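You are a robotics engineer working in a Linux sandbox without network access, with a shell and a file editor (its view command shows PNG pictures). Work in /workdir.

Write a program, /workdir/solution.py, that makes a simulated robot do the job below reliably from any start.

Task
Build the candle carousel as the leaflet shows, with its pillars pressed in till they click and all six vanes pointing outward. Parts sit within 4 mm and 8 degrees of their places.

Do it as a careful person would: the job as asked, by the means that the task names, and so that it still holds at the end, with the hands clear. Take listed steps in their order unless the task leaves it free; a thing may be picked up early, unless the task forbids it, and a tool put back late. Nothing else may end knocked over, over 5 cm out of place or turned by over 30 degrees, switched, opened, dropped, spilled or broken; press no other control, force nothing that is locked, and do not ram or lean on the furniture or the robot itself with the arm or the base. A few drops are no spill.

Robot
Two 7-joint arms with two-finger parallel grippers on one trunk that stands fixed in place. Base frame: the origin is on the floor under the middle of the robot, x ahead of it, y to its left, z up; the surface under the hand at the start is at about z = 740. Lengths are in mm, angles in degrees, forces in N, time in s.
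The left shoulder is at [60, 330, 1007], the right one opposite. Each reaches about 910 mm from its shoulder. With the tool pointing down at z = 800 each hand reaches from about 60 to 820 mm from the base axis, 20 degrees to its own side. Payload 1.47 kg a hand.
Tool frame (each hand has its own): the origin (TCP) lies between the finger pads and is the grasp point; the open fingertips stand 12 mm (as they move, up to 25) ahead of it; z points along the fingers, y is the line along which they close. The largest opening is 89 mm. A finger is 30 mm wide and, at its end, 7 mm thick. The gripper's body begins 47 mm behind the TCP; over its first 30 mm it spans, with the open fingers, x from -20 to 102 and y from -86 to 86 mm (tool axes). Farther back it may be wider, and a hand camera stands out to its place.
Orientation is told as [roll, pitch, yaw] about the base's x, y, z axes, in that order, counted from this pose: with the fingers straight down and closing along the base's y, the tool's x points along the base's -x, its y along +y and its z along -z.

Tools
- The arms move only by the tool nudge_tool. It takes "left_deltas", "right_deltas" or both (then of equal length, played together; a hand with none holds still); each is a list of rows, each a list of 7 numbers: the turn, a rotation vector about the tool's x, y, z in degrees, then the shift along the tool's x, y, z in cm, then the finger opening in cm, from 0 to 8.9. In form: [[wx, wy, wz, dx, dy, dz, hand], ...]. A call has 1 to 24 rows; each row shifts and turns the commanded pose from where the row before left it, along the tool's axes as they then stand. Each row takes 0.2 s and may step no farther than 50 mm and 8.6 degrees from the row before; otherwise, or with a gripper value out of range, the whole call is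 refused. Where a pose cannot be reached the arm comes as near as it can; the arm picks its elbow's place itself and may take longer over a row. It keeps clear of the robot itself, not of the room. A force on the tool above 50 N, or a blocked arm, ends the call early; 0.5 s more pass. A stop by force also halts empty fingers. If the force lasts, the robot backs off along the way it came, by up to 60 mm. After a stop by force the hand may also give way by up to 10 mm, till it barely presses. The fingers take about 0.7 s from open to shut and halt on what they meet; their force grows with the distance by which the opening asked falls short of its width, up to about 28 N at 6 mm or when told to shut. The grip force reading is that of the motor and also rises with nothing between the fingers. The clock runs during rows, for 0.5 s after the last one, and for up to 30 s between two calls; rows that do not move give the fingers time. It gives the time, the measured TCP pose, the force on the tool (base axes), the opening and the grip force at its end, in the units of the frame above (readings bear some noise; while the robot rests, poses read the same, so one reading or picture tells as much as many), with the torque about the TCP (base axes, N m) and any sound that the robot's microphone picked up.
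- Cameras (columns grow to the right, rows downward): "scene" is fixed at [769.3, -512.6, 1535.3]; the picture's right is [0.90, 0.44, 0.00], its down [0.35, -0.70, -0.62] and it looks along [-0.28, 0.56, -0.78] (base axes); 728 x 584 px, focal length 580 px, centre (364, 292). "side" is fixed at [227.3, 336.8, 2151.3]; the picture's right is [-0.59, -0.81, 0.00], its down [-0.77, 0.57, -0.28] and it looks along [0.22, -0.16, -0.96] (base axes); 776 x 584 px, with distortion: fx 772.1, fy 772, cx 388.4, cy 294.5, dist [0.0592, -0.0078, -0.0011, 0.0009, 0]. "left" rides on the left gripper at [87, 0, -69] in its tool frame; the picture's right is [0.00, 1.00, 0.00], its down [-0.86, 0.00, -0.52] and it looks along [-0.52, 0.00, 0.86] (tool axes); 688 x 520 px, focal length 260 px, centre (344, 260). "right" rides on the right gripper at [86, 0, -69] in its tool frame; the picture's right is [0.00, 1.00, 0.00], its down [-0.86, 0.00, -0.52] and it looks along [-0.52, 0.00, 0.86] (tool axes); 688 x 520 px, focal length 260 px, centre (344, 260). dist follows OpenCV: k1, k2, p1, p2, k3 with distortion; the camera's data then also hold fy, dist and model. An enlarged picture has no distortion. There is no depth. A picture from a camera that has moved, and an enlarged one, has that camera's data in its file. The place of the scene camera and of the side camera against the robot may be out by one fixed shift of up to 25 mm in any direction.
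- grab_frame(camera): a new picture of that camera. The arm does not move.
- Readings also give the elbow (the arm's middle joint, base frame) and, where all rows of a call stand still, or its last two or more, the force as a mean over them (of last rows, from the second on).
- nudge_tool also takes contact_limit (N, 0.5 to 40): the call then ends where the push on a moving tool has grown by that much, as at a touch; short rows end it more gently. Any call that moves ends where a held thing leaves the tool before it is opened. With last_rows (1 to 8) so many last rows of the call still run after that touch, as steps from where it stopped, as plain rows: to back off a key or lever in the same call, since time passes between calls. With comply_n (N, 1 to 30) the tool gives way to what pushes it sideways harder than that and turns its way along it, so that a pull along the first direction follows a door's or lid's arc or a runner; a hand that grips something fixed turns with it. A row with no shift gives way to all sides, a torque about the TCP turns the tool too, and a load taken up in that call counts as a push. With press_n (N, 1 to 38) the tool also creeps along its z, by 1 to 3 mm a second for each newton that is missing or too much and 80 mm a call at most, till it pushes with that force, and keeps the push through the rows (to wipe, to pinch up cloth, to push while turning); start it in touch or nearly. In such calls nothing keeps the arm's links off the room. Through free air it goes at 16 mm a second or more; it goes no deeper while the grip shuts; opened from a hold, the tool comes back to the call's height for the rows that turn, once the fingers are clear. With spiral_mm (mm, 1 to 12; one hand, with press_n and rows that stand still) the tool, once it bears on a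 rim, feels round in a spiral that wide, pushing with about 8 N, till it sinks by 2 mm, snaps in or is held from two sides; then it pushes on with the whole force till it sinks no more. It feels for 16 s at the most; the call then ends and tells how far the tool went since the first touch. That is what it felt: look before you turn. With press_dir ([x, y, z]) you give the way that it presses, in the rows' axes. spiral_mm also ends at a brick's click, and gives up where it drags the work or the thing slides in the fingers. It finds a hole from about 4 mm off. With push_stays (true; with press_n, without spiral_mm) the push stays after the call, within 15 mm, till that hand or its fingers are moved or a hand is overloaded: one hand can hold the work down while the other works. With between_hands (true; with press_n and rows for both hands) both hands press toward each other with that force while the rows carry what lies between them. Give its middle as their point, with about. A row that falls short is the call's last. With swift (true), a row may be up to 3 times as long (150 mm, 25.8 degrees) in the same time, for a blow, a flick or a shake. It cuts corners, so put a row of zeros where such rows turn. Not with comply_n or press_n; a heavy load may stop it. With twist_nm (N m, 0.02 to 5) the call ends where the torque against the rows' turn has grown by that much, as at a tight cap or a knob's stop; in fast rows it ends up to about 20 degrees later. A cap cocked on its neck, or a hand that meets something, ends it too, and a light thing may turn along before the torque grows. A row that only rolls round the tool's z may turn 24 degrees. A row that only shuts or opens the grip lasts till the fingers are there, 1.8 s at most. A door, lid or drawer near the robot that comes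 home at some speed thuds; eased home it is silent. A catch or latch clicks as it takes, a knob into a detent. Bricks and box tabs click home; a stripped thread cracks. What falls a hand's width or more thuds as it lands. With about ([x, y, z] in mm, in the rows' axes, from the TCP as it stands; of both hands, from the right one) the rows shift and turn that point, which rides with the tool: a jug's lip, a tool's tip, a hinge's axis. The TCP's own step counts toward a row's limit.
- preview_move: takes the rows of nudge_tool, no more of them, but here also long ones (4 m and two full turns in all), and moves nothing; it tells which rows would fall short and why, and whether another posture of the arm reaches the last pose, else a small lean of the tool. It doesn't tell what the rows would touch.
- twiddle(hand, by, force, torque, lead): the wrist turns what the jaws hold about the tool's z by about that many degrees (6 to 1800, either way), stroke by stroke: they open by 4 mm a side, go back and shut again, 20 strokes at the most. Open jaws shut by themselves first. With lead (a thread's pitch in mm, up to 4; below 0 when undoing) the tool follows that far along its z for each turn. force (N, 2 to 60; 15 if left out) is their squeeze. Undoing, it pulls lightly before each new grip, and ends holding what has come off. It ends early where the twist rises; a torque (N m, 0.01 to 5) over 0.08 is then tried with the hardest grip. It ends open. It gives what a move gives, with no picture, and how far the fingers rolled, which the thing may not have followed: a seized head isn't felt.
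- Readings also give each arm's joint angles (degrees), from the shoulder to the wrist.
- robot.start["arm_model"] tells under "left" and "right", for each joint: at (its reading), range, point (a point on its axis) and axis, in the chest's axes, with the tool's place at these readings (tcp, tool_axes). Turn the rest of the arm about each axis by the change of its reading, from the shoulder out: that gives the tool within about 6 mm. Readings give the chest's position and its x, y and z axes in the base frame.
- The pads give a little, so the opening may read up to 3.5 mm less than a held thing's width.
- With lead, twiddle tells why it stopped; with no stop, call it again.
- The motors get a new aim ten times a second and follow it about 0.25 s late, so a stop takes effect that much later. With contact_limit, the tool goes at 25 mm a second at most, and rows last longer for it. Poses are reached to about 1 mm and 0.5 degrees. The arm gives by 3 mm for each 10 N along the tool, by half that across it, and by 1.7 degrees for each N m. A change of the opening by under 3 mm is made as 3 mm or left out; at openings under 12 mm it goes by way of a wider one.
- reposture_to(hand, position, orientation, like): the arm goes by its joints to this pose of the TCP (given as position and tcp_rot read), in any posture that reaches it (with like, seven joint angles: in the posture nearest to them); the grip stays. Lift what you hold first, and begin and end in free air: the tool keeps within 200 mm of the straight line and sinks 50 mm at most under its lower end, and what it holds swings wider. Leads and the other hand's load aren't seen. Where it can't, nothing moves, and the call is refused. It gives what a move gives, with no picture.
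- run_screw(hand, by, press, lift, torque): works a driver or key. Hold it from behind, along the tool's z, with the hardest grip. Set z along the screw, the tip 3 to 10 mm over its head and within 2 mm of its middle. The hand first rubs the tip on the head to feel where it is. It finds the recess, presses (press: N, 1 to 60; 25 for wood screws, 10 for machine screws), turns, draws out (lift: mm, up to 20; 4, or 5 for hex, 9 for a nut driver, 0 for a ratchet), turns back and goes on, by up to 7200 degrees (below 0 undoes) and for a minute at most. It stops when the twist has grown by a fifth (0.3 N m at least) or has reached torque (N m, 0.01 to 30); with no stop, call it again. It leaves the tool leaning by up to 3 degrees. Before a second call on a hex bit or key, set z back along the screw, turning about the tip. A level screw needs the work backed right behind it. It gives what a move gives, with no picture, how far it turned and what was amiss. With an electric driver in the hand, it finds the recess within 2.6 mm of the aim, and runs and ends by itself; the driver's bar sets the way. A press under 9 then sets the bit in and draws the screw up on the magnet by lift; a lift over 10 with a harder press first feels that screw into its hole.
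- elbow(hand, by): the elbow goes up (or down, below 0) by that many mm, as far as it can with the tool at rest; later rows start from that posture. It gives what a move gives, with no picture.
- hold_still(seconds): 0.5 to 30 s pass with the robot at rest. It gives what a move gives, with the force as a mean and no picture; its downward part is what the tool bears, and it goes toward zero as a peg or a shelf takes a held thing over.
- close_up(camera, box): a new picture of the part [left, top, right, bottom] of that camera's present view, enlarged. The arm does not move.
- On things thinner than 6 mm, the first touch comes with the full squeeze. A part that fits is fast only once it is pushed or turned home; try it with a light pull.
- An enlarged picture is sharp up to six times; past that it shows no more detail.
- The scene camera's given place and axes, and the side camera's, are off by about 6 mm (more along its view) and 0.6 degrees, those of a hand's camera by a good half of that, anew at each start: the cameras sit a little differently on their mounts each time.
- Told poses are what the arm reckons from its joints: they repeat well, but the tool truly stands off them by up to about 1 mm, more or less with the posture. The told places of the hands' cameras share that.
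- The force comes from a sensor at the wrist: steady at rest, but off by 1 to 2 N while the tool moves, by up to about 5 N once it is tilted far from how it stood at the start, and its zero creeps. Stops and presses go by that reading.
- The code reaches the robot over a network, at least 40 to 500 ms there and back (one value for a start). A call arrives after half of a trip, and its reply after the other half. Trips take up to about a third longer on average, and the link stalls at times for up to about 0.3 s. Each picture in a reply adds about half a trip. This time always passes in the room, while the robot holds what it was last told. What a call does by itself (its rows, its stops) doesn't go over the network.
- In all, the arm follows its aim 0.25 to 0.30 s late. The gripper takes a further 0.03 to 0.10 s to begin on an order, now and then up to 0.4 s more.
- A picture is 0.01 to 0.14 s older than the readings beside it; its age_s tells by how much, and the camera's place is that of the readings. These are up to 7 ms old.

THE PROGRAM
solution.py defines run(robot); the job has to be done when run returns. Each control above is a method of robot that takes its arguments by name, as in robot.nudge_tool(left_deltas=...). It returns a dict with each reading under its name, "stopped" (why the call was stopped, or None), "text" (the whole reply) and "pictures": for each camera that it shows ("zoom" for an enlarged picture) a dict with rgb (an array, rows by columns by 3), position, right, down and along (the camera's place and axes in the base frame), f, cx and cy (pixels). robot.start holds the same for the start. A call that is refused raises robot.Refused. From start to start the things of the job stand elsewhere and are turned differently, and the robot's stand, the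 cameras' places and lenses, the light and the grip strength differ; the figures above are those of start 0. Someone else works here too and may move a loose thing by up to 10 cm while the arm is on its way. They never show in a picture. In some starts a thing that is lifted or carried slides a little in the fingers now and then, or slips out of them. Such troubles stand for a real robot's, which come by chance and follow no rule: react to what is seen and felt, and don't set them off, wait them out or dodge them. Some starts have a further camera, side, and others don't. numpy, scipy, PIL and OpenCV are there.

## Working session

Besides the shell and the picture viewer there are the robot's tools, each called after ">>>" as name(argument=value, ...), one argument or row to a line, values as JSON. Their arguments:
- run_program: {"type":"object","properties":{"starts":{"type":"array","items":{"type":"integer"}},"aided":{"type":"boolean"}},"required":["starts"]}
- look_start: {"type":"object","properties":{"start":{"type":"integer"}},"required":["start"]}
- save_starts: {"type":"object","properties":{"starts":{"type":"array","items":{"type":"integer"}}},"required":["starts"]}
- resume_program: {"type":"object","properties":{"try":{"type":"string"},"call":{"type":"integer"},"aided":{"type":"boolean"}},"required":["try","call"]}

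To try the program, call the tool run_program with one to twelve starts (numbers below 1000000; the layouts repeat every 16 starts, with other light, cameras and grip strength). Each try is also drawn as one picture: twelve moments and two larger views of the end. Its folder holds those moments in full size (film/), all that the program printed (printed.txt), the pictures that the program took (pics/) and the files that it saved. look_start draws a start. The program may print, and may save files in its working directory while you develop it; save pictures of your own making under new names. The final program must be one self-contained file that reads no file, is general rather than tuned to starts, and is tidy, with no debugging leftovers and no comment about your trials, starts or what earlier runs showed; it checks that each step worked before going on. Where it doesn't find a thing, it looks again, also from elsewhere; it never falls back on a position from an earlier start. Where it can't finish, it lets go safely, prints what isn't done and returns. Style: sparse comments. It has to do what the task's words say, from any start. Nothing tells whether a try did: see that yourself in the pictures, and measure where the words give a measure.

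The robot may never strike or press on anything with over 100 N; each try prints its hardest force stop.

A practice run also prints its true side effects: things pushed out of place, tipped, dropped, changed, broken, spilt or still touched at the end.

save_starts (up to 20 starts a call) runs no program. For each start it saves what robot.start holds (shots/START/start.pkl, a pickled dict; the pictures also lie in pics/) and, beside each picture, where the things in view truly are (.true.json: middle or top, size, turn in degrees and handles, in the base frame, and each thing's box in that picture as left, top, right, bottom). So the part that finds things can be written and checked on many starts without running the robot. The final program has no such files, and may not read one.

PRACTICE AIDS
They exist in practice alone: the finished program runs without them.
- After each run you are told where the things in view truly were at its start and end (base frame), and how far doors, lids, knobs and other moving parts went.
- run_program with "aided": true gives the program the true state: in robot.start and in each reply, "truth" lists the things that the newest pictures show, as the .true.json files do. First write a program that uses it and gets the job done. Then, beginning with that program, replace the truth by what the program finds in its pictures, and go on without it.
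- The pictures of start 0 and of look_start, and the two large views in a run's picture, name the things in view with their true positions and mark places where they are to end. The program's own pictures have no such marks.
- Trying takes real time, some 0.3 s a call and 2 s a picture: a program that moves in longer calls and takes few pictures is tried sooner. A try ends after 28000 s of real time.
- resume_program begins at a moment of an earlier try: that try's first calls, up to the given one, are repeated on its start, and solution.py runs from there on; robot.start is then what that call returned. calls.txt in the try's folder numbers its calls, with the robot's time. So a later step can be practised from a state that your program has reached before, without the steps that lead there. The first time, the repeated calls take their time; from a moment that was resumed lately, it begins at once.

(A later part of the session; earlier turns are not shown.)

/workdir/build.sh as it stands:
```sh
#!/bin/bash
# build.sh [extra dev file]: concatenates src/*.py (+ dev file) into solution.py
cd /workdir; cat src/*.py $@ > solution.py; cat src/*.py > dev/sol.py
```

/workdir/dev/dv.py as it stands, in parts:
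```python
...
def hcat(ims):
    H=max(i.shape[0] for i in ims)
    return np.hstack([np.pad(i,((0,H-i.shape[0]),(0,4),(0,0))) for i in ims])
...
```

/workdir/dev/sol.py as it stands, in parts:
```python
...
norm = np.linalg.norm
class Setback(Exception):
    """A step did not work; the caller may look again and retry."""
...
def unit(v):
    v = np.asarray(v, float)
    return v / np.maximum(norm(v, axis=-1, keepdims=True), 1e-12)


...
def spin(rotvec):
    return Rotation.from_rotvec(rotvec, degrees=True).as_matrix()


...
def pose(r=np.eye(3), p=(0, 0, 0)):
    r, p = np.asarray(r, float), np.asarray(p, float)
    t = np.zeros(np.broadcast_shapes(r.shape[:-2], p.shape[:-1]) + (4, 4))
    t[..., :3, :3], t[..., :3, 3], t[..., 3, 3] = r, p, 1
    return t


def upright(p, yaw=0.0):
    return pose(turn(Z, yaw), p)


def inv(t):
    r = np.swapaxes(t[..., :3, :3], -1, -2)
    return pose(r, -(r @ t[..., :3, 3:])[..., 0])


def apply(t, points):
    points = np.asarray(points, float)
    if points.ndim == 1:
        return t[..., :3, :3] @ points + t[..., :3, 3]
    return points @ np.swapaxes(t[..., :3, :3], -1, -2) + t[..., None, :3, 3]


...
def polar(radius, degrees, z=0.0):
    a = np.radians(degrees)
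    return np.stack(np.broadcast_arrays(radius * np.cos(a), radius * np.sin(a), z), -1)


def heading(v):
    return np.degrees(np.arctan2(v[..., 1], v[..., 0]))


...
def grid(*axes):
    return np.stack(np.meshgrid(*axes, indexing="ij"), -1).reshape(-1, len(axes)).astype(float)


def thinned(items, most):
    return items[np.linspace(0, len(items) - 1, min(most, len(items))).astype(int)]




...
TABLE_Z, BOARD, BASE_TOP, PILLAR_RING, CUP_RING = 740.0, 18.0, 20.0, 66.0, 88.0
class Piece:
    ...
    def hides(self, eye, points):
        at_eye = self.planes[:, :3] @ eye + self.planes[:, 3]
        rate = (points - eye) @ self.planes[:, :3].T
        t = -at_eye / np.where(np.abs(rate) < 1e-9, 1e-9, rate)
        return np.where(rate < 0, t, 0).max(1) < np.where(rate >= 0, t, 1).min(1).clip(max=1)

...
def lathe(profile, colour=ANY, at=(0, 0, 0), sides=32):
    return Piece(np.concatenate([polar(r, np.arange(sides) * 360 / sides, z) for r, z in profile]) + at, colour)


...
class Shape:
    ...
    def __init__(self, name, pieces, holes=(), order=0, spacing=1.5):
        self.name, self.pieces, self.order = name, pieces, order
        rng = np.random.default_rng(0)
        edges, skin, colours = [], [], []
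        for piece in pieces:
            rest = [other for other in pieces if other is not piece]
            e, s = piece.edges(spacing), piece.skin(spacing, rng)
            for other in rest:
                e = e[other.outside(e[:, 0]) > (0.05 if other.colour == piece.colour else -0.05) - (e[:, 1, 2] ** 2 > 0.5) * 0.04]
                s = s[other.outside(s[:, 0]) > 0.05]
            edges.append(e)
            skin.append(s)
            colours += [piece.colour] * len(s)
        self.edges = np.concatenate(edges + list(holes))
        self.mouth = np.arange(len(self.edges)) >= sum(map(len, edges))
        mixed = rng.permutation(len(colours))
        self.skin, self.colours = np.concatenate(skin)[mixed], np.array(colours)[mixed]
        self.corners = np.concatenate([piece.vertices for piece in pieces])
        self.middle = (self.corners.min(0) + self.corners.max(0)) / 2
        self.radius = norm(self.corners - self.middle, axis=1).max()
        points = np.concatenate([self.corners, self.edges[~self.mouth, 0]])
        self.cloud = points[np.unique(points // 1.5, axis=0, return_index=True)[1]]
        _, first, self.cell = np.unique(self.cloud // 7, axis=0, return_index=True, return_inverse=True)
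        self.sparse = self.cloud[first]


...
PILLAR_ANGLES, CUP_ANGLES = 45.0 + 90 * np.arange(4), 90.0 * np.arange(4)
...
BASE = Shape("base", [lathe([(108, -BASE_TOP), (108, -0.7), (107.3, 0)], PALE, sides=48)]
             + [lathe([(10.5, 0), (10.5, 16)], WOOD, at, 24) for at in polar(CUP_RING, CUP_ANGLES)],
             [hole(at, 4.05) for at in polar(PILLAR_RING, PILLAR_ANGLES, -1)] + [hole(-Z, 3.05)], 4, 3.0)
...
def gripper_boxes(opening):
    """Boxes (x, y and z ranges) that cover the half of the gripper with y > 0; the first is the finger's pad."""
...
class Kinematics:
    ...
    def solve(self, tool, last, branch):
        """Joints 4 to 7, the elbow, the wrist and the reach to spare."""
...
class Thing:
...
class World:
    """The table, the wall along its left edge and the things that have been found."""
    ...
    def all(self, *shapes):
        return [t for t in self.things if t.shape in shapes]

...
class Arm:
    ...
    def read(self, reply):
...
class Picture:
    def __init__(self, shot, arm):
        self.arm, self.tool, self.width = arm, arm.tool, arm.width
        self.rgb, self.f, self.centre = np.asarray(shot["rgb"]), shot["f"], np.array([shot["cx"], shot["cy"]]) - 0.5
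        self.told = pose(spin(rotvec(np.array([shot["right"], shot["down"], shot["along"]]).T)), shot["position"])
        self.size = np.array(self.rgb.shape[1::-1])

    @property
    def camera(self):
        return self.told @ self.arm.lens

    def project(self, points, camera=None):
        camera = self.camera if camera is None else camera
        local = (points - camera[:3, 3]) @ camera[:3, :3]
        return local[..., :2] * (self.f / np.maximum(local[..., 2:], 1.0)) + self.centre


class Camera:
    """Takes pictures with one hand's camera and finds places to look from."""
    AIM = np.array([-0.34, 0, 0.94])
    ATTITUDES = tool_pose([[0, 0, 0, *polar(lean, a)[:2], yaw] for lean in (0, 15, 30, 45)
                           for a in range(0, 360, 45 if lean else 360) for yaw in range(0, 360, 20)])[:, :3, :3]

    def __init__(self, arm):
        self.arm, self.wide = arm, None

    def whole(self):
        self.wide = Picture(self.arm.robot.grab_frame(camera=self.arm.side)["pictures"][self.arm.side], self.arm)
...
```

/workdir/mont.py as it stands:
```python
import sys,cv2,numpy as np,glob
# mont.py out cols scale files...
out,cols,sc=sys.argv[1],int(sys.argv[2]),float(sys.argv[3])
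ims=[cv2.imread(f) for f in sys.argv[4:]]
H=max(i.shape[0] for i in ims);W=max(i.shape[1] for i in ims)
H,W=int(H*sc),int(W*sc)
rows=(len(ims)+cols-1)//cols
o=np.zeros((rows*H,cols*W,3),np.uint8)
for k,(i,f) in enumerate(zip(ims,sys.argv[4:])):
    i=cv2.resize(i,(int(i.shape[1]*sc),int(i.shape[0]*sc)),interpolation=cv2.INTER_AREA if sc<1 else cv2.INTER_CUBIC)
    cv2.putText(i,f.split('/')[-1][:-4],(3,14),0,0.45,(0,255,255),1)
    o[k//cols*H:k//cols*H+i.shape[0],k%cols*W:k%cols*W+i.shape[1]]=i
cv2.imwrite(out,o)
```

>>> run_program(
  starts=[4,8,9,10,11,12,13,14],
  aided=true,
)

```text
start 4: the program ran to its end; ended at 109 s after 70 calls; force stops 0; side effects: none; picture: runs/012_start4/film.png
truly, at the start (base frame, mm): carousel base middle [639.0, -51.0, 758.0], turned -94.0 degrees; green turntable middle [717.0, 153.0, 823.0], turned -98.0 degrees; red toadstool middle [553.0, 418.0, 750.0], turned 2.0 degrees; red toadstool middle [541.0, 302.0, 772.0], turned -98.0 degrees; red toadstool middle [533.0, 245.0, 772.0], turned -98.0 degrees; carousel top plate middle [717.0, 299.0, 777.0], turned -98.0 degrees; red fan hub middle [609.0, 146.0, 774.0], turned 3.0 degrees; fan vane middle [519.0, -207.0, 755.0], turned -29.0 degrees; fan vane middle [605.0, -460.0, 755.0], turned 48.0 degrees; fan vane middle [598.0, -256.0, 763.0], turned -96.0 degrees; fan vane middle [587.0, -370.0, 763.0], turned -96.0 degrees; fan vane middle [668.0, -262.0, 763.0], turned -96.0 degrees; fan vane middle [657.0, -377.0, 763.0], turned -96.0 degrees; thin red candle middle [608.0, 352.0, 779.0], turned -98.0 degrees; thin red candle middle [600.0, 294.0, 779.0], turned -98.0 degrees; thin red candle middle [522.0, 194.0, 779.0], turned -98.0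 degrees
truly, at the end (base frame, mm): carousel base middle [639.0, -51.0, 758.0], turned -94.0 degrees; green turntable middle [717.0, 153.0, 823.0], turned -98.0 degrees; red toadstool middle [553.0, 418.0, 750.0], turned 2.0 degrees; red toadstool middle [541.0, 302.0, 772.0], turned -98.0 degrees; red toadstool middle [533.0, 245.0, 772.0], turned -98.0 degrees; carousel top plate middle [717.0, 299.0, 777.0], turned -98.0 degrees; red fan hub middle [609.0, 146.0, 774.0], turned 3.0 degrees; fan vane middle [519.0, -207.0, 755.0], turned -29.0 degrees; fan vane middle [605.0, -460.0, 755.0], turned 48.0 degrees; fan vane middle [598.0, -256.0, 763.0], turned -96.0 degrees; fan vane middle [587.0, -370.0, 763.0], turned -96.0 degrees; fan vane middle [668.0, -262.0, 763.0], turned -96.0 degrees; fan vane middle [657.0, -377.0, 763.0], turned -96.0 degrees; thin red candle middle [608.0, 352.0, 779.0], turned -98.0 degrees; thin red candle middle [600.0, 294.0, 779.0], turned -98.0 degrees; thin red candle middle [522.0, 194.0, 779.0], turned -98.0 degrees
cpu 2

start 8: the program ran to its end; ended at 140 s after 91 calls; force stops 0; side effects: none; picture: runs/012_start8/film.png
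truly, at the start (base frame, mm): carousel base middle [465.0, 51.0, 758.0], turned -82.0 degrees; green turntable middle [532.0, 284.0, 823.0], turned -90.0 degrees; red toadstool middle [338.0, 467.0, 772.0], turned -90.0 degrees; red toadstool middle [338.0, 409.0, 772.0], turned -90.0 degrees; red toadstool middle [298.0, 410.0, 763.0], turned 79.0 degrees; carousel top plate middle [513.0, 428.0, 777.0], turned -90.0 degrees; red fan hub middle [435.0, 306.0, 774.0], turned 89.0 degrees; fan vane middle [328.0, -208.0, 763.0], turned -98.0 degrees; fan vane middle [313.0, -322.0, 763.0], turned -98.0 degrees; fan vane middle [398.0, -217.0, 763.0], turned -98.0 degrees; fan vane middle [379.0, -410.0, 755.0], turned 39.0 degrees; fan vane middle [467.0, -227.0, 763.0], turned -98.0 degrees; fan vane middle [407.0, -138.0, 752.0], turned 168.0 degrees; thin red candle middle [398.0, 467.0, 779.0], turned -90.0 degrees; thin red candle middle [398.0, 409.0, 779.0], turned -90.0 degrees; thin red candle middle [333.0, 299.0, 779.0], turned -90.0 degrees
truly, at the end (base frame, mm): carousel base middle [465.0, 51.0, 758.0], turned -82.0 degrees; green turntable middle [532.0, 284.0, 823.0], turned -90.0 degrees; red toadstool middle [338.0, 467.0, 772.0], turned -90.0 degrees; red toadstool middle [338.0, 409.0, 772.0], turned -90.0 degrees; red toadstool middle [298.0, 410.0, 763.0], turned 79.0 degrees; carousel top plate middle [513.0, 428.0, 777.0], turned -90.0 degrees; red fan hub middle [435.0, 306.0, 774.0], turned 89.0 degrees; fan vane middle [328.0, -208.0, 763.0], turned -98.0 degrees; fan vane middle [313.0, -322.0, 763.0], turned -98.0 degrees; fan vane middle [398.0, -217.0, 763.0], turned -98.0 degrees; fan vane middle [379.0, -410.0, 755.0],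 turned 39.0 degrees; fan vane middle [467.0, -227.0, 763.0], turned -98.0 degrees; fan vane middle [407.0, -138.0, 752.0], turned 168.0 degrees; thin red candle middle [398.0, 467.0, 779.0], turned -90.0 degrees; thin red candle middle [398.0, 409.0, 779.0], turned -90.0 degrees; thin red candle middle [333.0, 299.0, 779.0], turned -90.0 degrees
unwind right [ -87.  -38.  156.   81.  -25.   86. -163.] [339. 150. 926. -32. -32.  60.] [ 482.   75.  904.  -11.   11. -160.]
cpu 3

start 9: the program ran to its end; ended at 101 s after 71 calls; force stops 0; side effects: none; picture: runs/012_start9/film.png
truly, at the start (base frame, mm): carousel base middle [504.0, 135.0, 758.0], turned -87.0 degrees; green turntable middle [566.0, 321.0, 823.0], turned -93.0 degrees; red toadstool middle [410.0, 570.0, 750.0], turned 171.0 degrees; red toadstool middle [316.0, 507.0, 763.0], turned 25.0 degrees; red toadstool middle [317.0, 295.0, 763.0], turned 127.0 degrees; carousel top plate middle [554.0, 465.0, 777.0], turned -93.0 degrees; red fan hub middle [449.0, 337.0, 774.0], turned -93.0 degrees; fan vane middle [339.0, -58.0, 752.0], turned 15.0 degrees; fan vane middle [350.0, -250.0, 763.0], turned -97.0 degrees; fan vane middle [434.0, -144.0, 763.0], turned -97.0 degrees; fan vane middle [420.0, -258.0, 763.0], turned -97.0 degrees; fan vane middle [503.0, -153.0, 763.0], turned -97.0 degrees; fan vane middle [489.0, -267.0, 763.0], turned -97.0 degrees; thin red candle middle [441.0, 510.0, 779.0], turned -93.0 degrees; thin red candle middle [438.0, 452.0, 779.0], turned -93.0 degrees; thin red candle middle [368.0, 346.0, 779.0], turned -93.0 degrees
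truly, at the end (base frame, mm): carousel base middle [504.0, 135.0, 758.0], turned -87.0 degrees; green turntable middle [566.0, 321.0, 823.0], turned -93.0 degrees; red toadstool middle [410.0, 570.0, 750.0], turned 171.0 degrees; red toadstool middle [316.0, 507.0, 763.0], turned 25.0 degrees; red toadstool middle [317.0, 295.0, 763.0], turned 127.0 degrees; carousel top plate middle [554.0, 465.0, 777.0], turned -93.0 degrees; red fan hub middle [449.0, 337.0, 774.0], turned -93.0 degrees; fan vane middle [339.0, -58.0, 752.0], turned 15.0 degrees; fan vane middle [350.0, -250.0, 763.0], turned -97.0 degrees; fan vane middle [434.0, -144.0, 763.0], turned -97.0 degrees; fan vane middle [420.0, -258.0, 763.0], turned -97.0 degrees; fan vane middle [503.0, -153.0, 763.0], turned -97.0 degrees; fan vane middle [489.0, -267.0, 763.0], turned -97.0 degrees; thin red candle middle [441.0, 510.0, 779.0], turned -93.0 degrees; thin red candle middle [438.0, 452.0, 779.0], turned -93.0 degrees; thin red candle middle [368.0, 346.0, 779.0], turned -93.0 degrees
cpu 2

start 10: the program ran to its end; ended at 103 s after 69 calls; force stops 0; side effects: none; picture: runs/012_start10/film.png
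truly, at the start (base frame, mm): carousel base middle [524.0, 11.0, 758.0], turned -99.0 degrees; green turntable middle [577.0, 236.0, 823.0], turned -97.0 degrees; red toadstool middle [405.0, 440.0, 772.0], turned -97.0 degrees; red toadstool middle [363.0, 424.0, 763.0], turned -106.0 degrees; red toadstool middle [317.0, 267.0, 763.0], turned -52.0 degrees; carousel top plate middle [574.0, 382.0, 777.0], turned -97.0 degrees; red fan hub middle [445.0, 219.0, 774.0], turned -94.0 degrees; fan vane middle [336.0, -151.0, 755.0], turned -53.0 degrees; fan vane middle [449.0, -415.0, 755.0], turned 110.0 degrees; fan vane middle [431.0, -204.0, 763.0], turned -92.0 degrees; fan vane middle [428.0, -319.0, 763.0], turned -92.0 degrees; fan vane middle [336.0, -290.0, 755.0], turned 13.0 degrees; fan vane middle [498.0, -321.0, 763.0], turned -92.0 degrees; thin red candle middle [465.0, 433.0, 779.0], turned -97.0 degrees; thin red candle middle [458.0, 376.0, 779.0], turned -97.0 degrees; thin red candle middle [381.0, 274.0, 779.0], turned -97.0 degrees
truly, at the end (base frame, mm): carousel base middle [524.0, 11.0, 758.0], turned -99.0 degrees; green turntable middle [577.0, 236.0, 823.0], turned -97.0 degrees; red toadstool middle [405.0, 440.0, 772.0], turned -97.0 degrees; red toadstool middle [363.0, 424.0, 763.0], turned -106.0 degrees; red toadstool middle [317.0, 267.0, 763.0], turned -52.0 degrees; carousel top plate middle [574.0, 382.0, 777.0], turned -97.0 degrees; red fan hub middle [445.0, 219.0, 774.0], turned -94.0 degrees; fan vane middle [336.0, -151.0, 755.0], turned -53.0 degrees; fan vane middle [449.0, -415.0, 755.0], turned 110.0 degrees; fan vane middle [431.0, -204.0, 763.0], turned -92.0 degrees; fan vane middle [428.0, -319.0, 763.0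], turned -92.0 degrees; fan vane middle [336.0, -290.0, 755.0], turned 13.0 degrees; fan vane middle [498.0, -321.0, 763.0], turned -92.0 degrees; thin red candle middle [465.0, 433.0, 779.0], turned -97.0 degrees; thin red candle middle [458.0, 376.0, 779.0], turned -97.0 degrees; thin red candle middle [381.0, 274.0, 779.0], turned -97.0 degrees
cpu 2

start 11: the program ran to its end; ended at 94 s after 71 calls; force stops 0; side effects: none; picture: runs/012_start11/film.png
truly, at the start (base frame, mm): carousel base middle [556.0, 105.0, 758.0], turned -92.0 degrees; green turntable middle [638.0, 355.0, 823.0], turned -81.0 degrees; red toadstool middle [416.0, 503.0, 772.0], turned -81.0 degrees; red toadstool middle [367.0, 438.0, 763.0], turned -120.0 degrees; red toadstool middle [435.0, 388.0, 772.0], turned -81.0 degrees; carousel top plate middle [595.0, 494.0, 777.0], turned -81.0 degrees; red fan hub middle [521.0, 346.0, 774.0], turned -81.0 degrees; fan vane middle [393.0, -37.0, 752.0], turned 7.0 degrees; fan vane middle [379.0, -236.0, 755.0], turned -57.0 degrees; fan vane middle [483.0, -131.0, 763.0], turned -94.0 degrees; fan vane middle [475.0, -246.0, 763.0], turned -94.0 degrees; fan vane middle [553.0, -136.0, 763.0], turned -94.0 degrees; fan vane middle [544.0, -251.0, 763.0], turned -94.0 degrees; thin red candle middle [476.0, 513.0, 779.0], turned -81.0 degrees; thin red candle middle [485.0, 455.0, 779.0], turned -81.0 degrees; thin red candle middle [440.0, 337.0, 779.0], turned -81.0 degrees
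truly, at the end (base frame, mm): carousel base middle [556.0, 105.0, 758.0], turned -92.0 degrees; green turntable middle [638.0, 355.0, 823.0], turned -81.0 degrees; red toadstool middle [416.0, 503.0, 772.0], turned -81.0 degrees; red toadstool middle [367.0, 438.0, 763.0], turned -120.0 degrees; red toadstool middle [435.0, 388.0, 772.0], turned -81.0 degrees; carousel top plate middle [595.0, 494.0, 777.0], turned -81.0 degrees; red fan hub middle [521.0, 346.0, 774.0], turned -81.0 degrees; fan vane middle [393.0, -37.0, 752.0], turned 7.0 degrees; fan vane middle [379.0, -236.0, 755.0], turned -57.0 degrees; fan vane middle [483.0, -131.0, 763.0], turned -94.0 degrees; fan vane middle [475.0, -246.0, 763.0], turned -94.0 degrees; fan vane middle [553.0, -136.0, 763.0], turned -94.0 degrees; fan vane middle [544.0, -251.0, 763.0], turned -94.0 degrees; thin red candle middle [476.0, 513.0, 779.0], turned -81.0 degrees; thin red candle middle [485.0, 455.0, 779.0], turned -81.0 degrees; thin red candle middle [440.0, 337.0, 779.0], turned -81.0 degrees
cpu 2

start 12: the program ran to its end; ended at 103 s after 70 calls; force stops 0; side effects: none; picture: runs/012_start12/film.png
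truly, at the start (base frame, mm): carousel base middle [572.0, 120.0, 758.0], turned -103.0 degrees; green turntable middle [616.0, 350.0, 823.0], turned -88.0 degrees; red toadstool middle [489.0, 584.0, 750.0], turned 160.0 degrees; red toadstool middle [384.0, 615.0, 763.0], turned 41.0 degrees; red toadstool middle [377.0, 419.0, 763.0], turned 123.0 degrees; carousel top plate middle [589.0, 493.0, 777.0], turned -88.0 degrees; red fan hub middle [498.0, 355.0, 774.0], turned -88.0 degrees; fan vane middle [384.0, -157.0, 763.0], turned -81.0 degrees; fan vane middle [402.0, -270.0, 763.0], turned -81.0 degrees; fan vane middle [519.0, -51.0, 752.0], turned -15.0 degrees; fan vane middle [471.0, -259.0, 763.0], turned -81.0 degrees; fan vane middle [522.0, -135.0, 763.0], turned -81.0 degrees; fan vane middle [604.0, -347.0, 752.0], turned 158.0 degrees; thin red candle middle [473.0, 526.0, 779.0], turned -88.0 degrees; thin red candle middle [475.0, 468.0, 779.0], turned -88.0 degrees; thin red candle middle [416.0, 356.0, 779.0], turned -88.0 degrees
truly, at the end (base frame, mm): carousel base middle [572.0, 120.0, 758.0], turned -103.0 degrees; green turntable middle [616.0, 350.0, 823.0], turned -88.0 degrees; red toadstool middle [489.0, 584.0, 750.0], turned 160.0 degrees; red toadstool middle [384.0, 615.0, 763.0], turned 41.0 degrees; red toadstool middle [377.0, 419.0, 763.0], turned 123.0 degrees; carousel top plate middle [589.0, 493.0, 777.0], turned -88.0 degrees; red fan hub middle [498.0, 355.0, 774.0], turned -88.0 degrees; fan vane middle [384.0, -157.0, 763.0], turned -81.0 degrees; fan vane middle [402.0, -270.0, 763.0], turned -81.0 degrees; fan vane middle [519.0, -51.0, 752.0], turned -15.0 degrees; fan vane middle [471.0, -259.0, 763.0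], turned -81.0 degrees; fan vane middle [522.0, -135.0, 763.0], turned -81.0 degrees; fan vane middle [604.0, -347.0, 752.0], turned 158.0 degrees; thin red candle middle [473.0, 526.0, 779.0], turned -88.0 degrees; thin red candle middle [475.0, 468.0, 779.0], turned -88.0 degrees; thin red candle middle [416.0, 356.0, 779.0], turned -88.0 degrees
cpu 2

start 13: the program ran to its end; ended at 84 s after 66 calls; force stops 0; side effects: none; picture: runs/012_start13/film.png
truly, at the start (base frame, mm): carousel base middle [650.0, 99.0, 758.0], turned -91.0 degrees; green turntable middle [716.0, 324.0, 823.0], turned -90.0 degrees; red toadstool middle [541.0, 569.0, 763.0], turned -104.0 degrees; red toadstool middle [522.0, 449.0, 772.0], turned -90.0 degrees; red toadstool middle [467.0, 534.0, 763.0], turned -139.0 degrees; carousel top plate middle [697.0, 468.0, 777.0], turned -90.0 degrees; red fan hub middle [598.0, 304.0, 774.0], turned -23.0 degrees; fan vane middle [487.0, -69.0, 755.0], turned 21.0 degrees; fan vane middle [527.0, -286.0, 755.0], turned 75.0 degrees; fan vane middle [647.0, -323.0, 752.0], turned 152.0 degrees; fan vane middle [594.0, -215.0, 763.0], turned -88.0 degrees; fan vane middle [660.0, -97.0, 763.0], turned -88.0 degrees; fan vane middle [664.0, -212.0, 763.0], turned -88.0 degrees; thin red candle middle [583.0, 507.0, 779.0], turned -90.0 degrees; thin red candle middle [582.0, 449.0, 779.0], turned -90.0 degrees; thin red candle middle [517.0, 339.0, 779.0], turned -90.0 degrees
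truly, at the end (base frame, mm): carousel base middle [650.0, 99.0, 758.0], turned -91.0 degrees; green turntable middle [716.0, 324.0, 823.0], turned -90.0 degrees; red toadstool middle [541.0, 569.0, 763.0], turned -104.0 degrees; red toadstool middle [522.0, 449.0, 772.0], turned -90.0 degrees; red toadstool middle [467.0, 534.0, 763.0], turned -139.0 degrees; carousel top plate middle [697.0, 468.0, 777.0], turned -90.0 degrees; red fan hub middle [598.0, 304.0, 774.0], turned -23.0 degrees; fan vane middle [487.0, -69.0, 755.0], turned 21.0 degrees; fan vane middle [527.0, -286.0, 755.0], turned 75.0 degrees; fan vane middle [647.0, -323.0, 752.0], turned 152.0 degrees; fan vane middle [594.0, -215.0, 763.0], turned -88.0 degrees; fan vane middle [660.0, -97.0, 763.0], turned -88.0 degrees; fan vane middle [664.0, -212.0, 763.0], turned -88.0 degrees; thin red candle middle [583.0, 507.0, 779.0], turned -90.0 degrees; thin red candle middle [582.0, 449.0, 779.0], turned -90.0 degrees; thin red candle middle [517.0, 339.0, 779.0], turned -90.0 degrees
cpu 2

start 14: the program ran to its end; ended at 81 s after 62 calls; force stops 0; side effects: none; picture: runs/012_start14/film.png
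truly, at the start (base frame, mm): carousel base middle [570.0, 144.0, 758.0], turned -81.0 degrees; green turntable middle [632.0, 365.0, 823.0], turned -93.0 degrees; red toadstool middle [402.0, 482.0, 763.0], turned 179.0 degrees; red toadstool middle [413.0, 679.0, 750.0], turned -162.0 degrees; red toadstool middle [509.0, 619.0, 763.0], turned -11.0 degrees; carousel top plate middle [618.0, 510.0, 777.0], turned -93.0 degrees; red fan hub middle [515.0, 381.0, 774.0], turned -93.0 degrees; fan vane middle [375.0, -106.0, 752.0], turned 57.0 degrees; fan vane middle [405.0, -210.0, 763.0], turned -102.0 degrees; fan vane middle [497.0, -112.0, 763.0], turned -102.0 degrees; fan vane middle [474.0, -224.0, 763.0], turned -102.0 degrees; fan vane middle [566.0, -126.0, 763.0], turned -102.0 degrees; fan vane middle [542.0, -239.0, 763.0], turned -102.0 degrees; thin red candle middle [505.0, 553.0, 779.0], turned -93.0 degrees; thin red candle middle [503.0, 495.0, 779.0], turned -93.0 degrees; thin red candle middle [434.0, 389.0, 779.0], turned -93.0 degrees
truly, at the end (base frame, mm): carousel base middle [570.0, 144.0, 758.0], turned -81.0 degrees; green turntable middle [632.0, 365.0, 823.0], turned -93.0 degrees; red toadstool middle [402.0, 482.0, 763.0], turned 179.0 degrees; red toadstool middle [413.0, 679.0, 750.0], turned -162.0 degrees; red toadstool middle [509.0, 619.0, 763.0], turned -11.0 degrees; carousel top plate middle [618.0, 510.0, 777.0], turned -93.0 degrees; red fan hub middle [515.0, 381.0, 774.0], turned -93.0 degrees; fan vane middle [375.0, -106.0, 752.0], turned 57.0 degrees; fan vane middle [405.0, -210.0, 763.0], turned -102.0 degrees; fan vane middle [497.0, -112.0, 763.0], turned -102.0 degrees; fan vane middle [474.0, -224.0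, 763.0], turned -102.0 degrees; fan vane middle [566.0, -126.0, 763.0], turned -102.0 degrees; fan vane middle [542.0, -239.0, 763.0], turned -102.0 degrees; thin red candle middle [505.0, 553.0, 779.0], turned -93.0 degrees; thin red candle middle [503.0, 495.0, 779.0], turned -93.0 degrees; thin red candle middle [434.0, 389.0, 779.0], turned -93.0 degrees
cpu 2
```

```bash
cd /workdir; python3 mont.py v/a.png 3 0.75 $(ls runs/012_start12/pics/*.png | grep -v /000_ | sed -n '1,4p;8,10p;16,18p') $(ls runs/012_start13/pics/*.png | tail -2)
```

```text
(no output)
```

View /workdir/v/a.png

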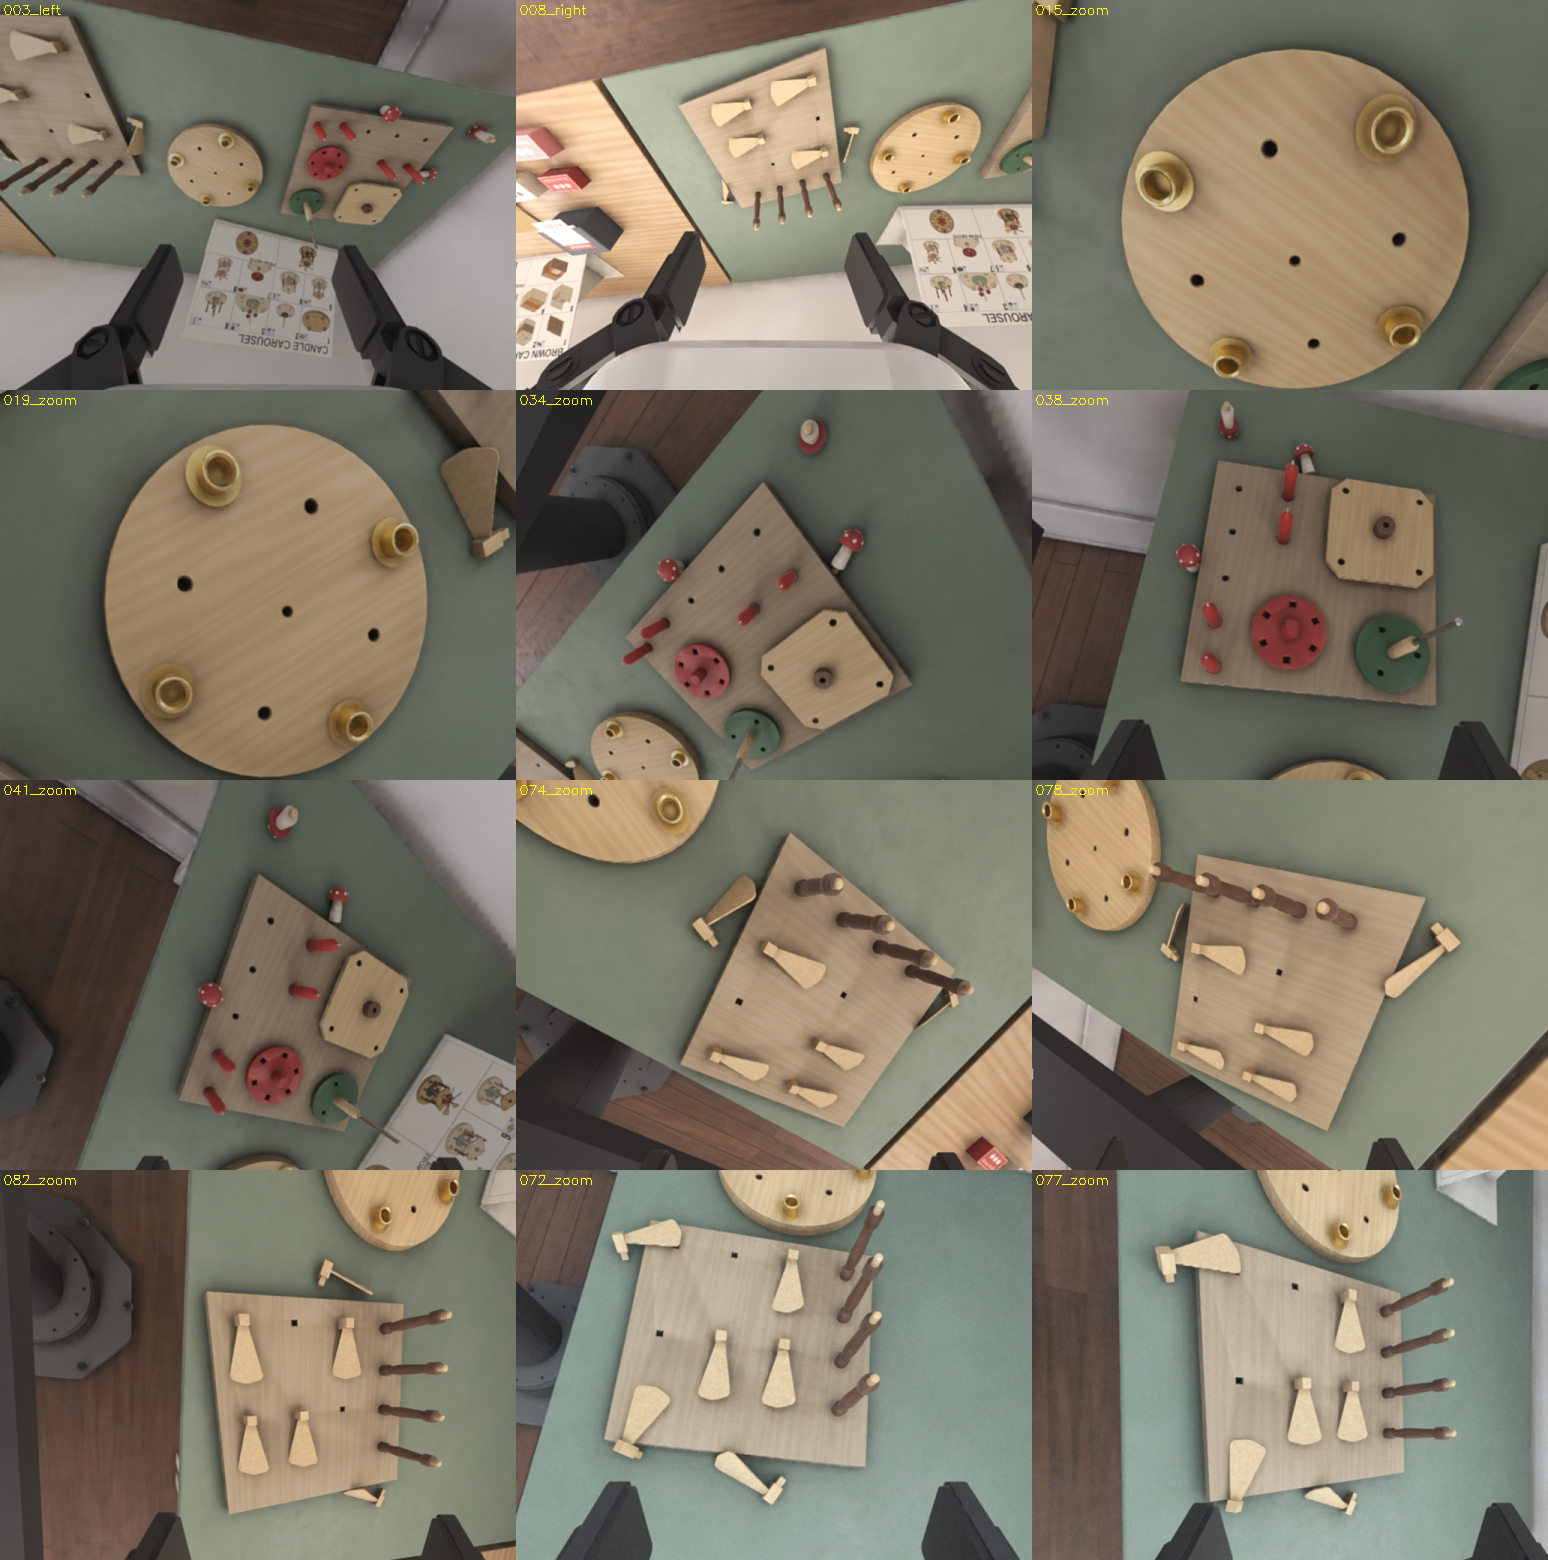

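```bash
cd /workdir; python3 - <<'E'
s=open('src/20_parts.py').read()
s=s.replace('''        self.mouth = np.arange(len(self.edges)) >= sum(map(len, edges))
''','''        self.mouth = np.arange(len(self.edges)) >= sum(map(len, edges))
        self.edge_colours = np.repeat([piece.colour for piece in pieces] + [ANY], [*map(len, edges), self.mouth.sum()])
        self.crease = self.mouth | (np.sum(self.edges[:, 2] * self.edges[:, 3], 1) < 0.8)
''')
s=s.replace('''+ [lathe([(10.5, 0), (10.5, 16)], WOOD, at, 24) for at in polar(CUP_RING, CUP_ANGLES)]''','''+ [lathe(profile, ANY, at, 24) for at in polar(CUP_RING, CUP_ANGLES) for profile in ([(16, 0), (16, 2)], [(10.5, 2), (10.5, 16)])]''')
open('src/20_parts.py','w').write(s)
s=open('src/60_picture.py').read()
s=s.replace('''        self.size = np.array(self.rgb.shape[1::-1])
''','''        self.size = np.array(self.rgb.shape[1::-1])
        self.blurs, self.maps = {}, None
        boxes = gripper_boxes(self.width + 0.5)[:9]
        self.gripper = [Piece(apply(self.tool, grid(*box) * (1, side, 1))) for box in boxes for side in (1, -1)]
''')
s=s.replace('''

class Camera:''','''
    def blurred(self, level):
        if level not in self.blurs:
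            self.blurs[level] = cv2.GaussianBlur(self.rgb.astype(np.float32), (0, 0), 0.8 * 2 ** level)
        return self.blurs[level]

    def sees(self, points, things):
        """Which points lie in the picture with neither the gripper nor one of the things before them."""
        eye, uv = self.camera[:3, 3], self.project(points)
        seen = np.all((uv > 3) & (uv < self.size - 4), 1) & ((points - eye) @ self.camera[:3, 2] > 20)
        points = points + 0.4 * unit(eye - points)
        for piece in self.gripper:
            seen[seen] = ~piece.hides(eye, points[seen])
        for thing in things:
            near = seen & (norm(np.cross(unit(points - eye), thing.middle - eye), axis=1) < thing.shape.radius)
            if near.any():
                back = inv(thing.pose)
                local_eye, local = apply(back, eye), apply(back, points[near])
                seen[near] = ~np.any([piece.hides(local_eye, local) for piece in thing.shape.pieces], 0)
        return seen


def sample(image, uv):
    return cv2.remap(image, np.float32(uv[..., 0]), np.float32(uv[..., 1]), cv2.INTER_LINEAR, borderMode=cv2.BORDER_REPLICATE)


class Camera:''')
open('src/60_picture.py','w').write(s)
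E
cat > src/70_fit.py <<'E'


# ---------------------------------------------------------------- fitting shapes to the edges in pictures

def outline(thing, picture, others, most=260):
    """The visible edge points of a thing: their rows in its shape, and which of them lie on its silhouette."""
    shape = thing.shape
    view = unit(apply(inv(thing.pose), picture.camera[:3, 3]) - shape.edges[:, 0])
    one, two = np.sum(shape.edges[:, 2] * view, 1), np.sum(shape.edges[:, 3] * view, 1)
    rim = one * two < 0
    rows = np.flatnonzero((rim | shape.crease & (np.minimum(one, two) > 0.12)) & (np.abs(np.sum(shape.edges[:, 1] * view, 1)) < 0.95))
    rows = np.r_[thinned(rows[~shape.mouth[rows]], most), rows[shape.mouth[rows]]]
    rows = rows[picture.sees(apply(thing.pose, shape.edges[rows, 0]), [thing] + others)]
    return rows, rim[rows]


class Matches:
    """For each outline point, the likeliest edge across it within about `reach` mm."""
    STEPS = np.arange(-12, 13)

    def __init__(self, thing, picture, rows, rim, reach):
        edges, r, eye = thing.shape.edges[rows], thing.pose[:3, :3], picture.camera[:3, 3]
        self.picture, self.rim, self.mouth, self.local = picture, rim, thing.shape.mouth[rows], edges[:, 0]
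        self.points, tangent = apply(thing.pose, edges[:, 0]), edges[:, 1] @ r.T
        self.normals = unit(np.cross(tangent, self.points - eye))
        self.normals *= np.sign(np.sum(self.normals * ((edges[:, 2] + edges[:, 3]) @ r.T), 1) + 1e-9)[:, None]
        uv = picture.project(self.points)
        along = unit(picture.project(self.points + 0.1 * tangent) - uv)
        self.across = along[:, ::-1] * (1, -1)
        scale = np.sum((picture.project(self.points + 0.1 * self.normals) - uv) * self.across, 1) * 10
        self.across *= np.sign(scale)[:, None]
        self.pixel = 1 / np.abs(scale)
        width = np.maximum(reach / self.pixel, 1.3)
        step = np.maximum(width / 5, 0.6)
        line = uv[:, None] + self.across[:, None] * (self.STEPS * step[:, None])[..., None]
        level = int(np.clip(np.log2(np.median(step)) + 0.5, 0, 3))
        values = np.mean([sample(picture.blurred(level), line + along[:, None] * s * 2 ** level) for s in (-1.2, 0, 1.2)], 0)
        slope = norm(values[:, 2:] - values[:, :-2], axis=2) / (values[:, 1:-1].mean(2) + 25) / (2 * step[:, None]) * 2 ** level
        middle = slope[:, 1:-1]
        worth = np.where((middle >= slope[:, :-2]) & (middle > slope[:, 2:]), middle ** 2 / (middle ** 2 + 0.045 ** 2), 0)
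        inward = line[:, 2:-2] - self.across[:, None] * 2.5 * 1.5 ** level
        worth *= np.where(rim[:, None], 0.25 + 0.75 * picture.likeness(thing.shape.edge_colours[rows][:, None], inward), 0.6)
        worth *= np.where(self.mouth[:, None], 1.7 * np.clip(1.6 - 2 * values[:, 2:-2].mean(2) / values.mean(2).max(1)[:, None], 0.1, 0.6) / 0.6, 1)
        i, k = np.arange(len(rows)), (worth * np.exp(-0.5 * (self.STEPS[2:-2] * (step / width)[:, None]) ** 2)).argmax(1)
        low, top, high = slope[i, k], slope[i, k + 1], slope[i, k + 2]
        shift = (self.STEPS[k + 2] + np.clip(0.5 * (low - high) / np.minimum(low - 2 * top + high, -1e-9), -1, 1)) * step
        self.uv, self.error, self.worth = uv + self.across * shift[:, None], shift * self.pixel, worth[i, k]
        self.weight = self.worth / (1 + (shift / (0.6 * width)) ** 2) ** 2 * np.where(self.mouth, 2, 1)


def fit(things, pictures, world, shift, tilt, reach=2.0, frame=None):
    """Moves the things as one to suit the pictures and returns the share of their outline that was found.

    `shift` and `tilt` are the expected errors along and about the axes of `frame`.
    """
    frame = pose(p=things[0].middle) if frame is None else frame
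    starts, x = [thing.pose for thing in things], np.zeros(6)
    prior = np.diag(1 / np.r_[np.broadcast_to(shift, 3), np.radians(np.broadcast_to(tilt, 3))] ** 2)
    reaches = [max(reach * 0.72 ** i, 0.35) for i in range(int(np.log(reach / 0.35) / 0.33) + 4)]
    for i, near in enumerate(reaches):
        if i % 2 == 0:
            seen = [(t, p, *outline(t, p, [o for o in world.things if o is not t])) for t in things for p in pictures]
        found = [Matches(*entry, near) for entry in seen if len(entry[2]) > 5]
        normal, pull = prior.copy(), -prior @ x
        for m in found:
            rates = np.c_[m.normals @ frame[:3, :3], np.cross(m.points - frame[:3, 3] - frame[:3, :3] @ x[:3], m.normals) @ frame[:3, :3]]
            weight = m.weight * 30 / max(len(rates), 80) / (0.15 ** 2 + (0.5 * m.pixel) ** 2 + (0.15 * near) ** 2)
            normal += (rates.T * weight) @ rates
            pull += (rates.T * weight) @ m.error
        x += np.linalg.solve(normal, pull)
        for thing, start in zip(things, starts):
            thing.pose = frame @ pose(spin(np.degrees(x[3:])), x[:3]) @ inv(frame) @ start
    hits = [(np.minimum(m.worth / 0.5, 1) * np.exp(-0.5 * (m.error / np.hypot(0.45, 0.9 * m.pixel)) ** 2))[m.rim | m.mouth] for m in found]
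    return sum(h.sum() for h in hits) / max(sum(map(len, hits)), 25)


def calibrate(base, pictures, world):
    """Finds how the hand cameras truly sit, and with them the base's place, from views of the base."""
    arms = list({picture.arm: None for picture in pictures})
    for reach in (7.0, 1.5):
        found = []
        for picture in pictures:
            copy = Thing(BASE, base.pose)
            others = World()
            if fit([copy], [picture], others, reach, (0.5, 0.5, 3), reach) > 0.45:
                found.append(Matches(copy, picture, *outline(copy, picture, []), 0.4))

        def lens(x, arm):
            own = x[4 + 6 * arms.index(arm):][:6]
            return pose(spin(own[3:]), own[:3])

        def errors(x):
            rows = [(x[2:3] - TABLE_Z - BASE_TOP) / 2, x[4:] / np.tile([4, 4, 4, 0.4, 0.4, 0.4], len(arms))]
            for m in found:
                uv = m.picture.project(apply(upright(x[:3], x[3]), m.local), m.picture.told @ lens(x, m.picture.arm))
                rows.append(np.sum((uv - m.uv) * m.across, 1) * m.pixel * np.sqrt(m.weight) * (m.local[:, 2] < 0.5) * 2)
            return np.concatenate(rows)

        if any(sum(m.picture.arm is arm for m in found) < 3 for arm in arms):
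            raise Setback("too few good views of the base")
        x = least_squares(errors, np.r_[base.pose[:3, 3], heading(base.pose[:3, 0]), np.zeros(6 * len(arms))], loss="soft_l1").x
        base.pose = upright(x[:3], x[3])
        for arm in arms:
            arm.lens = lens(x, arm)
    return x, errors(x)[13:].std() / 2
E
cat > dev/data.py <<'E'
import pickle,glob,sys,time
sys.path.insert(0,'/workdir/dev')
from sol import *
import sol
from dv import hcat,vcat
np.set_printoptions(suppress=True,precision=2,linewidth=170)
def rundir(s): return sorted(glob.glob(f'/workdir/runs/009_start{s}')+glob.glob(f'/workdir/runs/01[12]_start{s}'))[-1]
def load(d):
    if isinstance(d,int): d=rundir(d)
    R=pickle.load(open(d+'/rec.pkl','rb'))
    class Rb: start=R['start']
    w=World(); arms={s:Arm(Rb,s,w) for s in('left','right')}
    arms['left'].other,arms['right'].other=arms['right'],arms['left']
    files=sorted((f for f in glob.glob(d+'/pics/*.png') if not f.split('/')[-1].startswith('000')),key=lambda f:int(f.split('/')[-1].split('_')[0]))
    pics=[]
    for e,f in zip(R['shots'],files):
        a=arms[e['side']]; a.tool,a.width=e['tool'],e['width']
        p=Picture(dict(e['shot'],rgb=cv2.imread(f)[...,::-1].copy()),a); p.tag=e['tag']; p.file=f; p.entry=e; pics.append(p)
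    return R,w,arms,pics
def draw(p,things,w,k=1,box=None,reach=None):
    im=p.rgb[...,::-1].copy(); o=np.zeros(2)
    if box is not None:
        uv=p.project(box); lo=np.maximum(uv.min(0)-12,0).astype(int); hi=(uv.max(0)+12).astype(int); im=im[lo[1]:max(hi[1],lo[1]+2),lo[0]:max(hi[0],lo[0]+2)]; o=lo
        if im.size==0: return np.zeros((5,5,3),'u1')
        if k>20: k=k/max(im.shape[:2])
    im=cv2.resize(im,None,fx=k,fy=k,interpolation=cv2.INTER_CUBIC)
    for t in things:
        rows,rim=outline(t,p,[x for x in w.things if x is not t],400)
        for uv,r in zip((p.project(apply(t.pose,t.shape.edges[rows,0]))-o+.5)*k-.5,rim):
            cv2.circle(im,tuple((uv*16).astype(int).tolist()),10,(255,255,0) if r else (255,0,255),-1,cv2.LINE_AA,4)
    return im
def T(R,name): return [t for t in R['start']['truth'] if name in t['name']]
E
cat > dev/t1.py <<'E'
from data import *
Picture.likeness=lambda s,c,uv: np.ones(uv.shape[:-1])
out={}
for s in range(16):
    R,w,arms,pics=load(s); b=T(R,'base')[0]
    base=Thing(BASE,upright([*b['centre'][:2],760],b['yaw'])); t=time.time()
    x,rms=calibrate(base,[p for p in pics if p.tag=='cal'],w)
    print(s,x[:4]-[*b['centre'][:2],760,b['yaw']],x[4:10],x[10:],'%.2f %.1fs'%(rms,time.time()-t)); out[s]=x
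    if s==12: cv2.imwrite('../v/a.png',hcat([draw(p,[base],w,1.4,apply(base.pose,BASE.sparse)) for p in pics if p.tag=='cal'][1:7:5]))
pickle.dump(out,open('cal.pkl','wb'))
E
./build.sh; cd dev; python3 t1.py
```

```text
0 [-0.62 -0.48  0.46 -0.63] [-1.25  2.14 -2.21  0.01  0.33 -0.17] [-1.74  3.32 -8.1   0.07 -0.31  0.06] 0.12 0.8s
1 [0.15 0.88 0.62 0.18] [ 3.93  5.75  3.5  -0.   -0.35 -0.33] [-4.63  2.47  2.52 -0.07  0.13  0.44] 0.20 0.8s
2 [-0.54 -0.42 -0.03  0.52] [ 0.11 -1.65  4.41 -0.31 -0.05 -0.21] [-0.53  0.95 -3.91 -0.18 -0.42 -0.13] 0.22 0.8s
3 [-0.8  -0.29 -0.18  0.43] [2.22 0.09 4.57 0.15 0.01 0.04] [-1.21  5.25  3.71  0.23  0.22  0.11] 0.15 0.8s
4 [-1.06 -0.4   0.63  0.05] [-0.44  0.09  1.31  0.32  0.18 -0.16] [-3.91  2.6   2.96  0.13  0.16 -0.16] 0.18 0.8s
5 [-0.35 -1.14 -0.86 -1.19] [-0.89 -3.68  1.61 -0.51 -0.31  0.38] [-0.46 -1.51  2.01 -0.42 -0.47  0.97] 0.27 0.7s
6 [ 0.24 -0.11  0.26  0.24] [-3.52  0.13 -3.38 -0.28  0.08  0.22] [-0.8  -0.63  8.51 -0.16 -0.08  0.21] 0.18 0.8s
7 [ 0.13 -0.16  0.55 -0.39] [ 0.97  4.4  -4.49  0.25 -0.41  0.27] [-2.75 -0.11  1.47 -0.26  0.17  0.2 ] 0.18 0.7s
8 [ 0.45 -0.29  0.05  0.16] [-2.78 -4.11 -4.92 -0.16 -0.31  0.13] [ 4.54  3.    5.99 -0.4  -0.09  0.25] 0.14 0.8s
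9 [-0.47 -0.56  0.57 -0.19] [-0.74  2.79  6.16  0.09  0.25  0.11] [-0.06  2.67  2.79 -0.03  0.11 -0.22] 0.14 0.8s
10 [-0.84 -0.    0.01  0.03] [ 1.72 -4.76  4.9  -0.62  0.27 -0.22] [ 1.35  0.5   5.58 -0.05  0.   -0.03] 0.20 0.8s
11 [-1.36  1.42  0.6   0.03] [-0.29  1.75 -2.05 -0.22  0.54 -0.59] [ 2.63  2.03  9.41  0.22  0.28 -0.55] 0.15 0.8s
12 [ 0.05 -0.69  0.67  0.42] [-0.75 -7.57  3.17  0.05 -0.08 -0.49] [-2.81  0.05 -5.05 -0.08  0.36 -0.74] 0.14 0.8s
13 [-1.14 -0.64 -0.26  0.43] [-4.46  0.92  4.24  0.15  0.3  -0.29] [-2.07  1.59  1.96  0.16  0.12 -0.24] 0.18 0.8s
14 [ 0.66 -0.32  1.09 -0.36] [ 1.28 -2.11  1.65 -0.08  0.08 -0.03] [-2.73  4.05  6.39  0.07  0.28 -0.05] 0.19 0.9s
15 [-0.12 -0.5   0.28  0.31] [-2.75  1.92  0.11 -0.02  0.27  0.17] [-0.51  2.64 -2.09 -0.11 -0.22 -0.34] 0.12 0.9s
```

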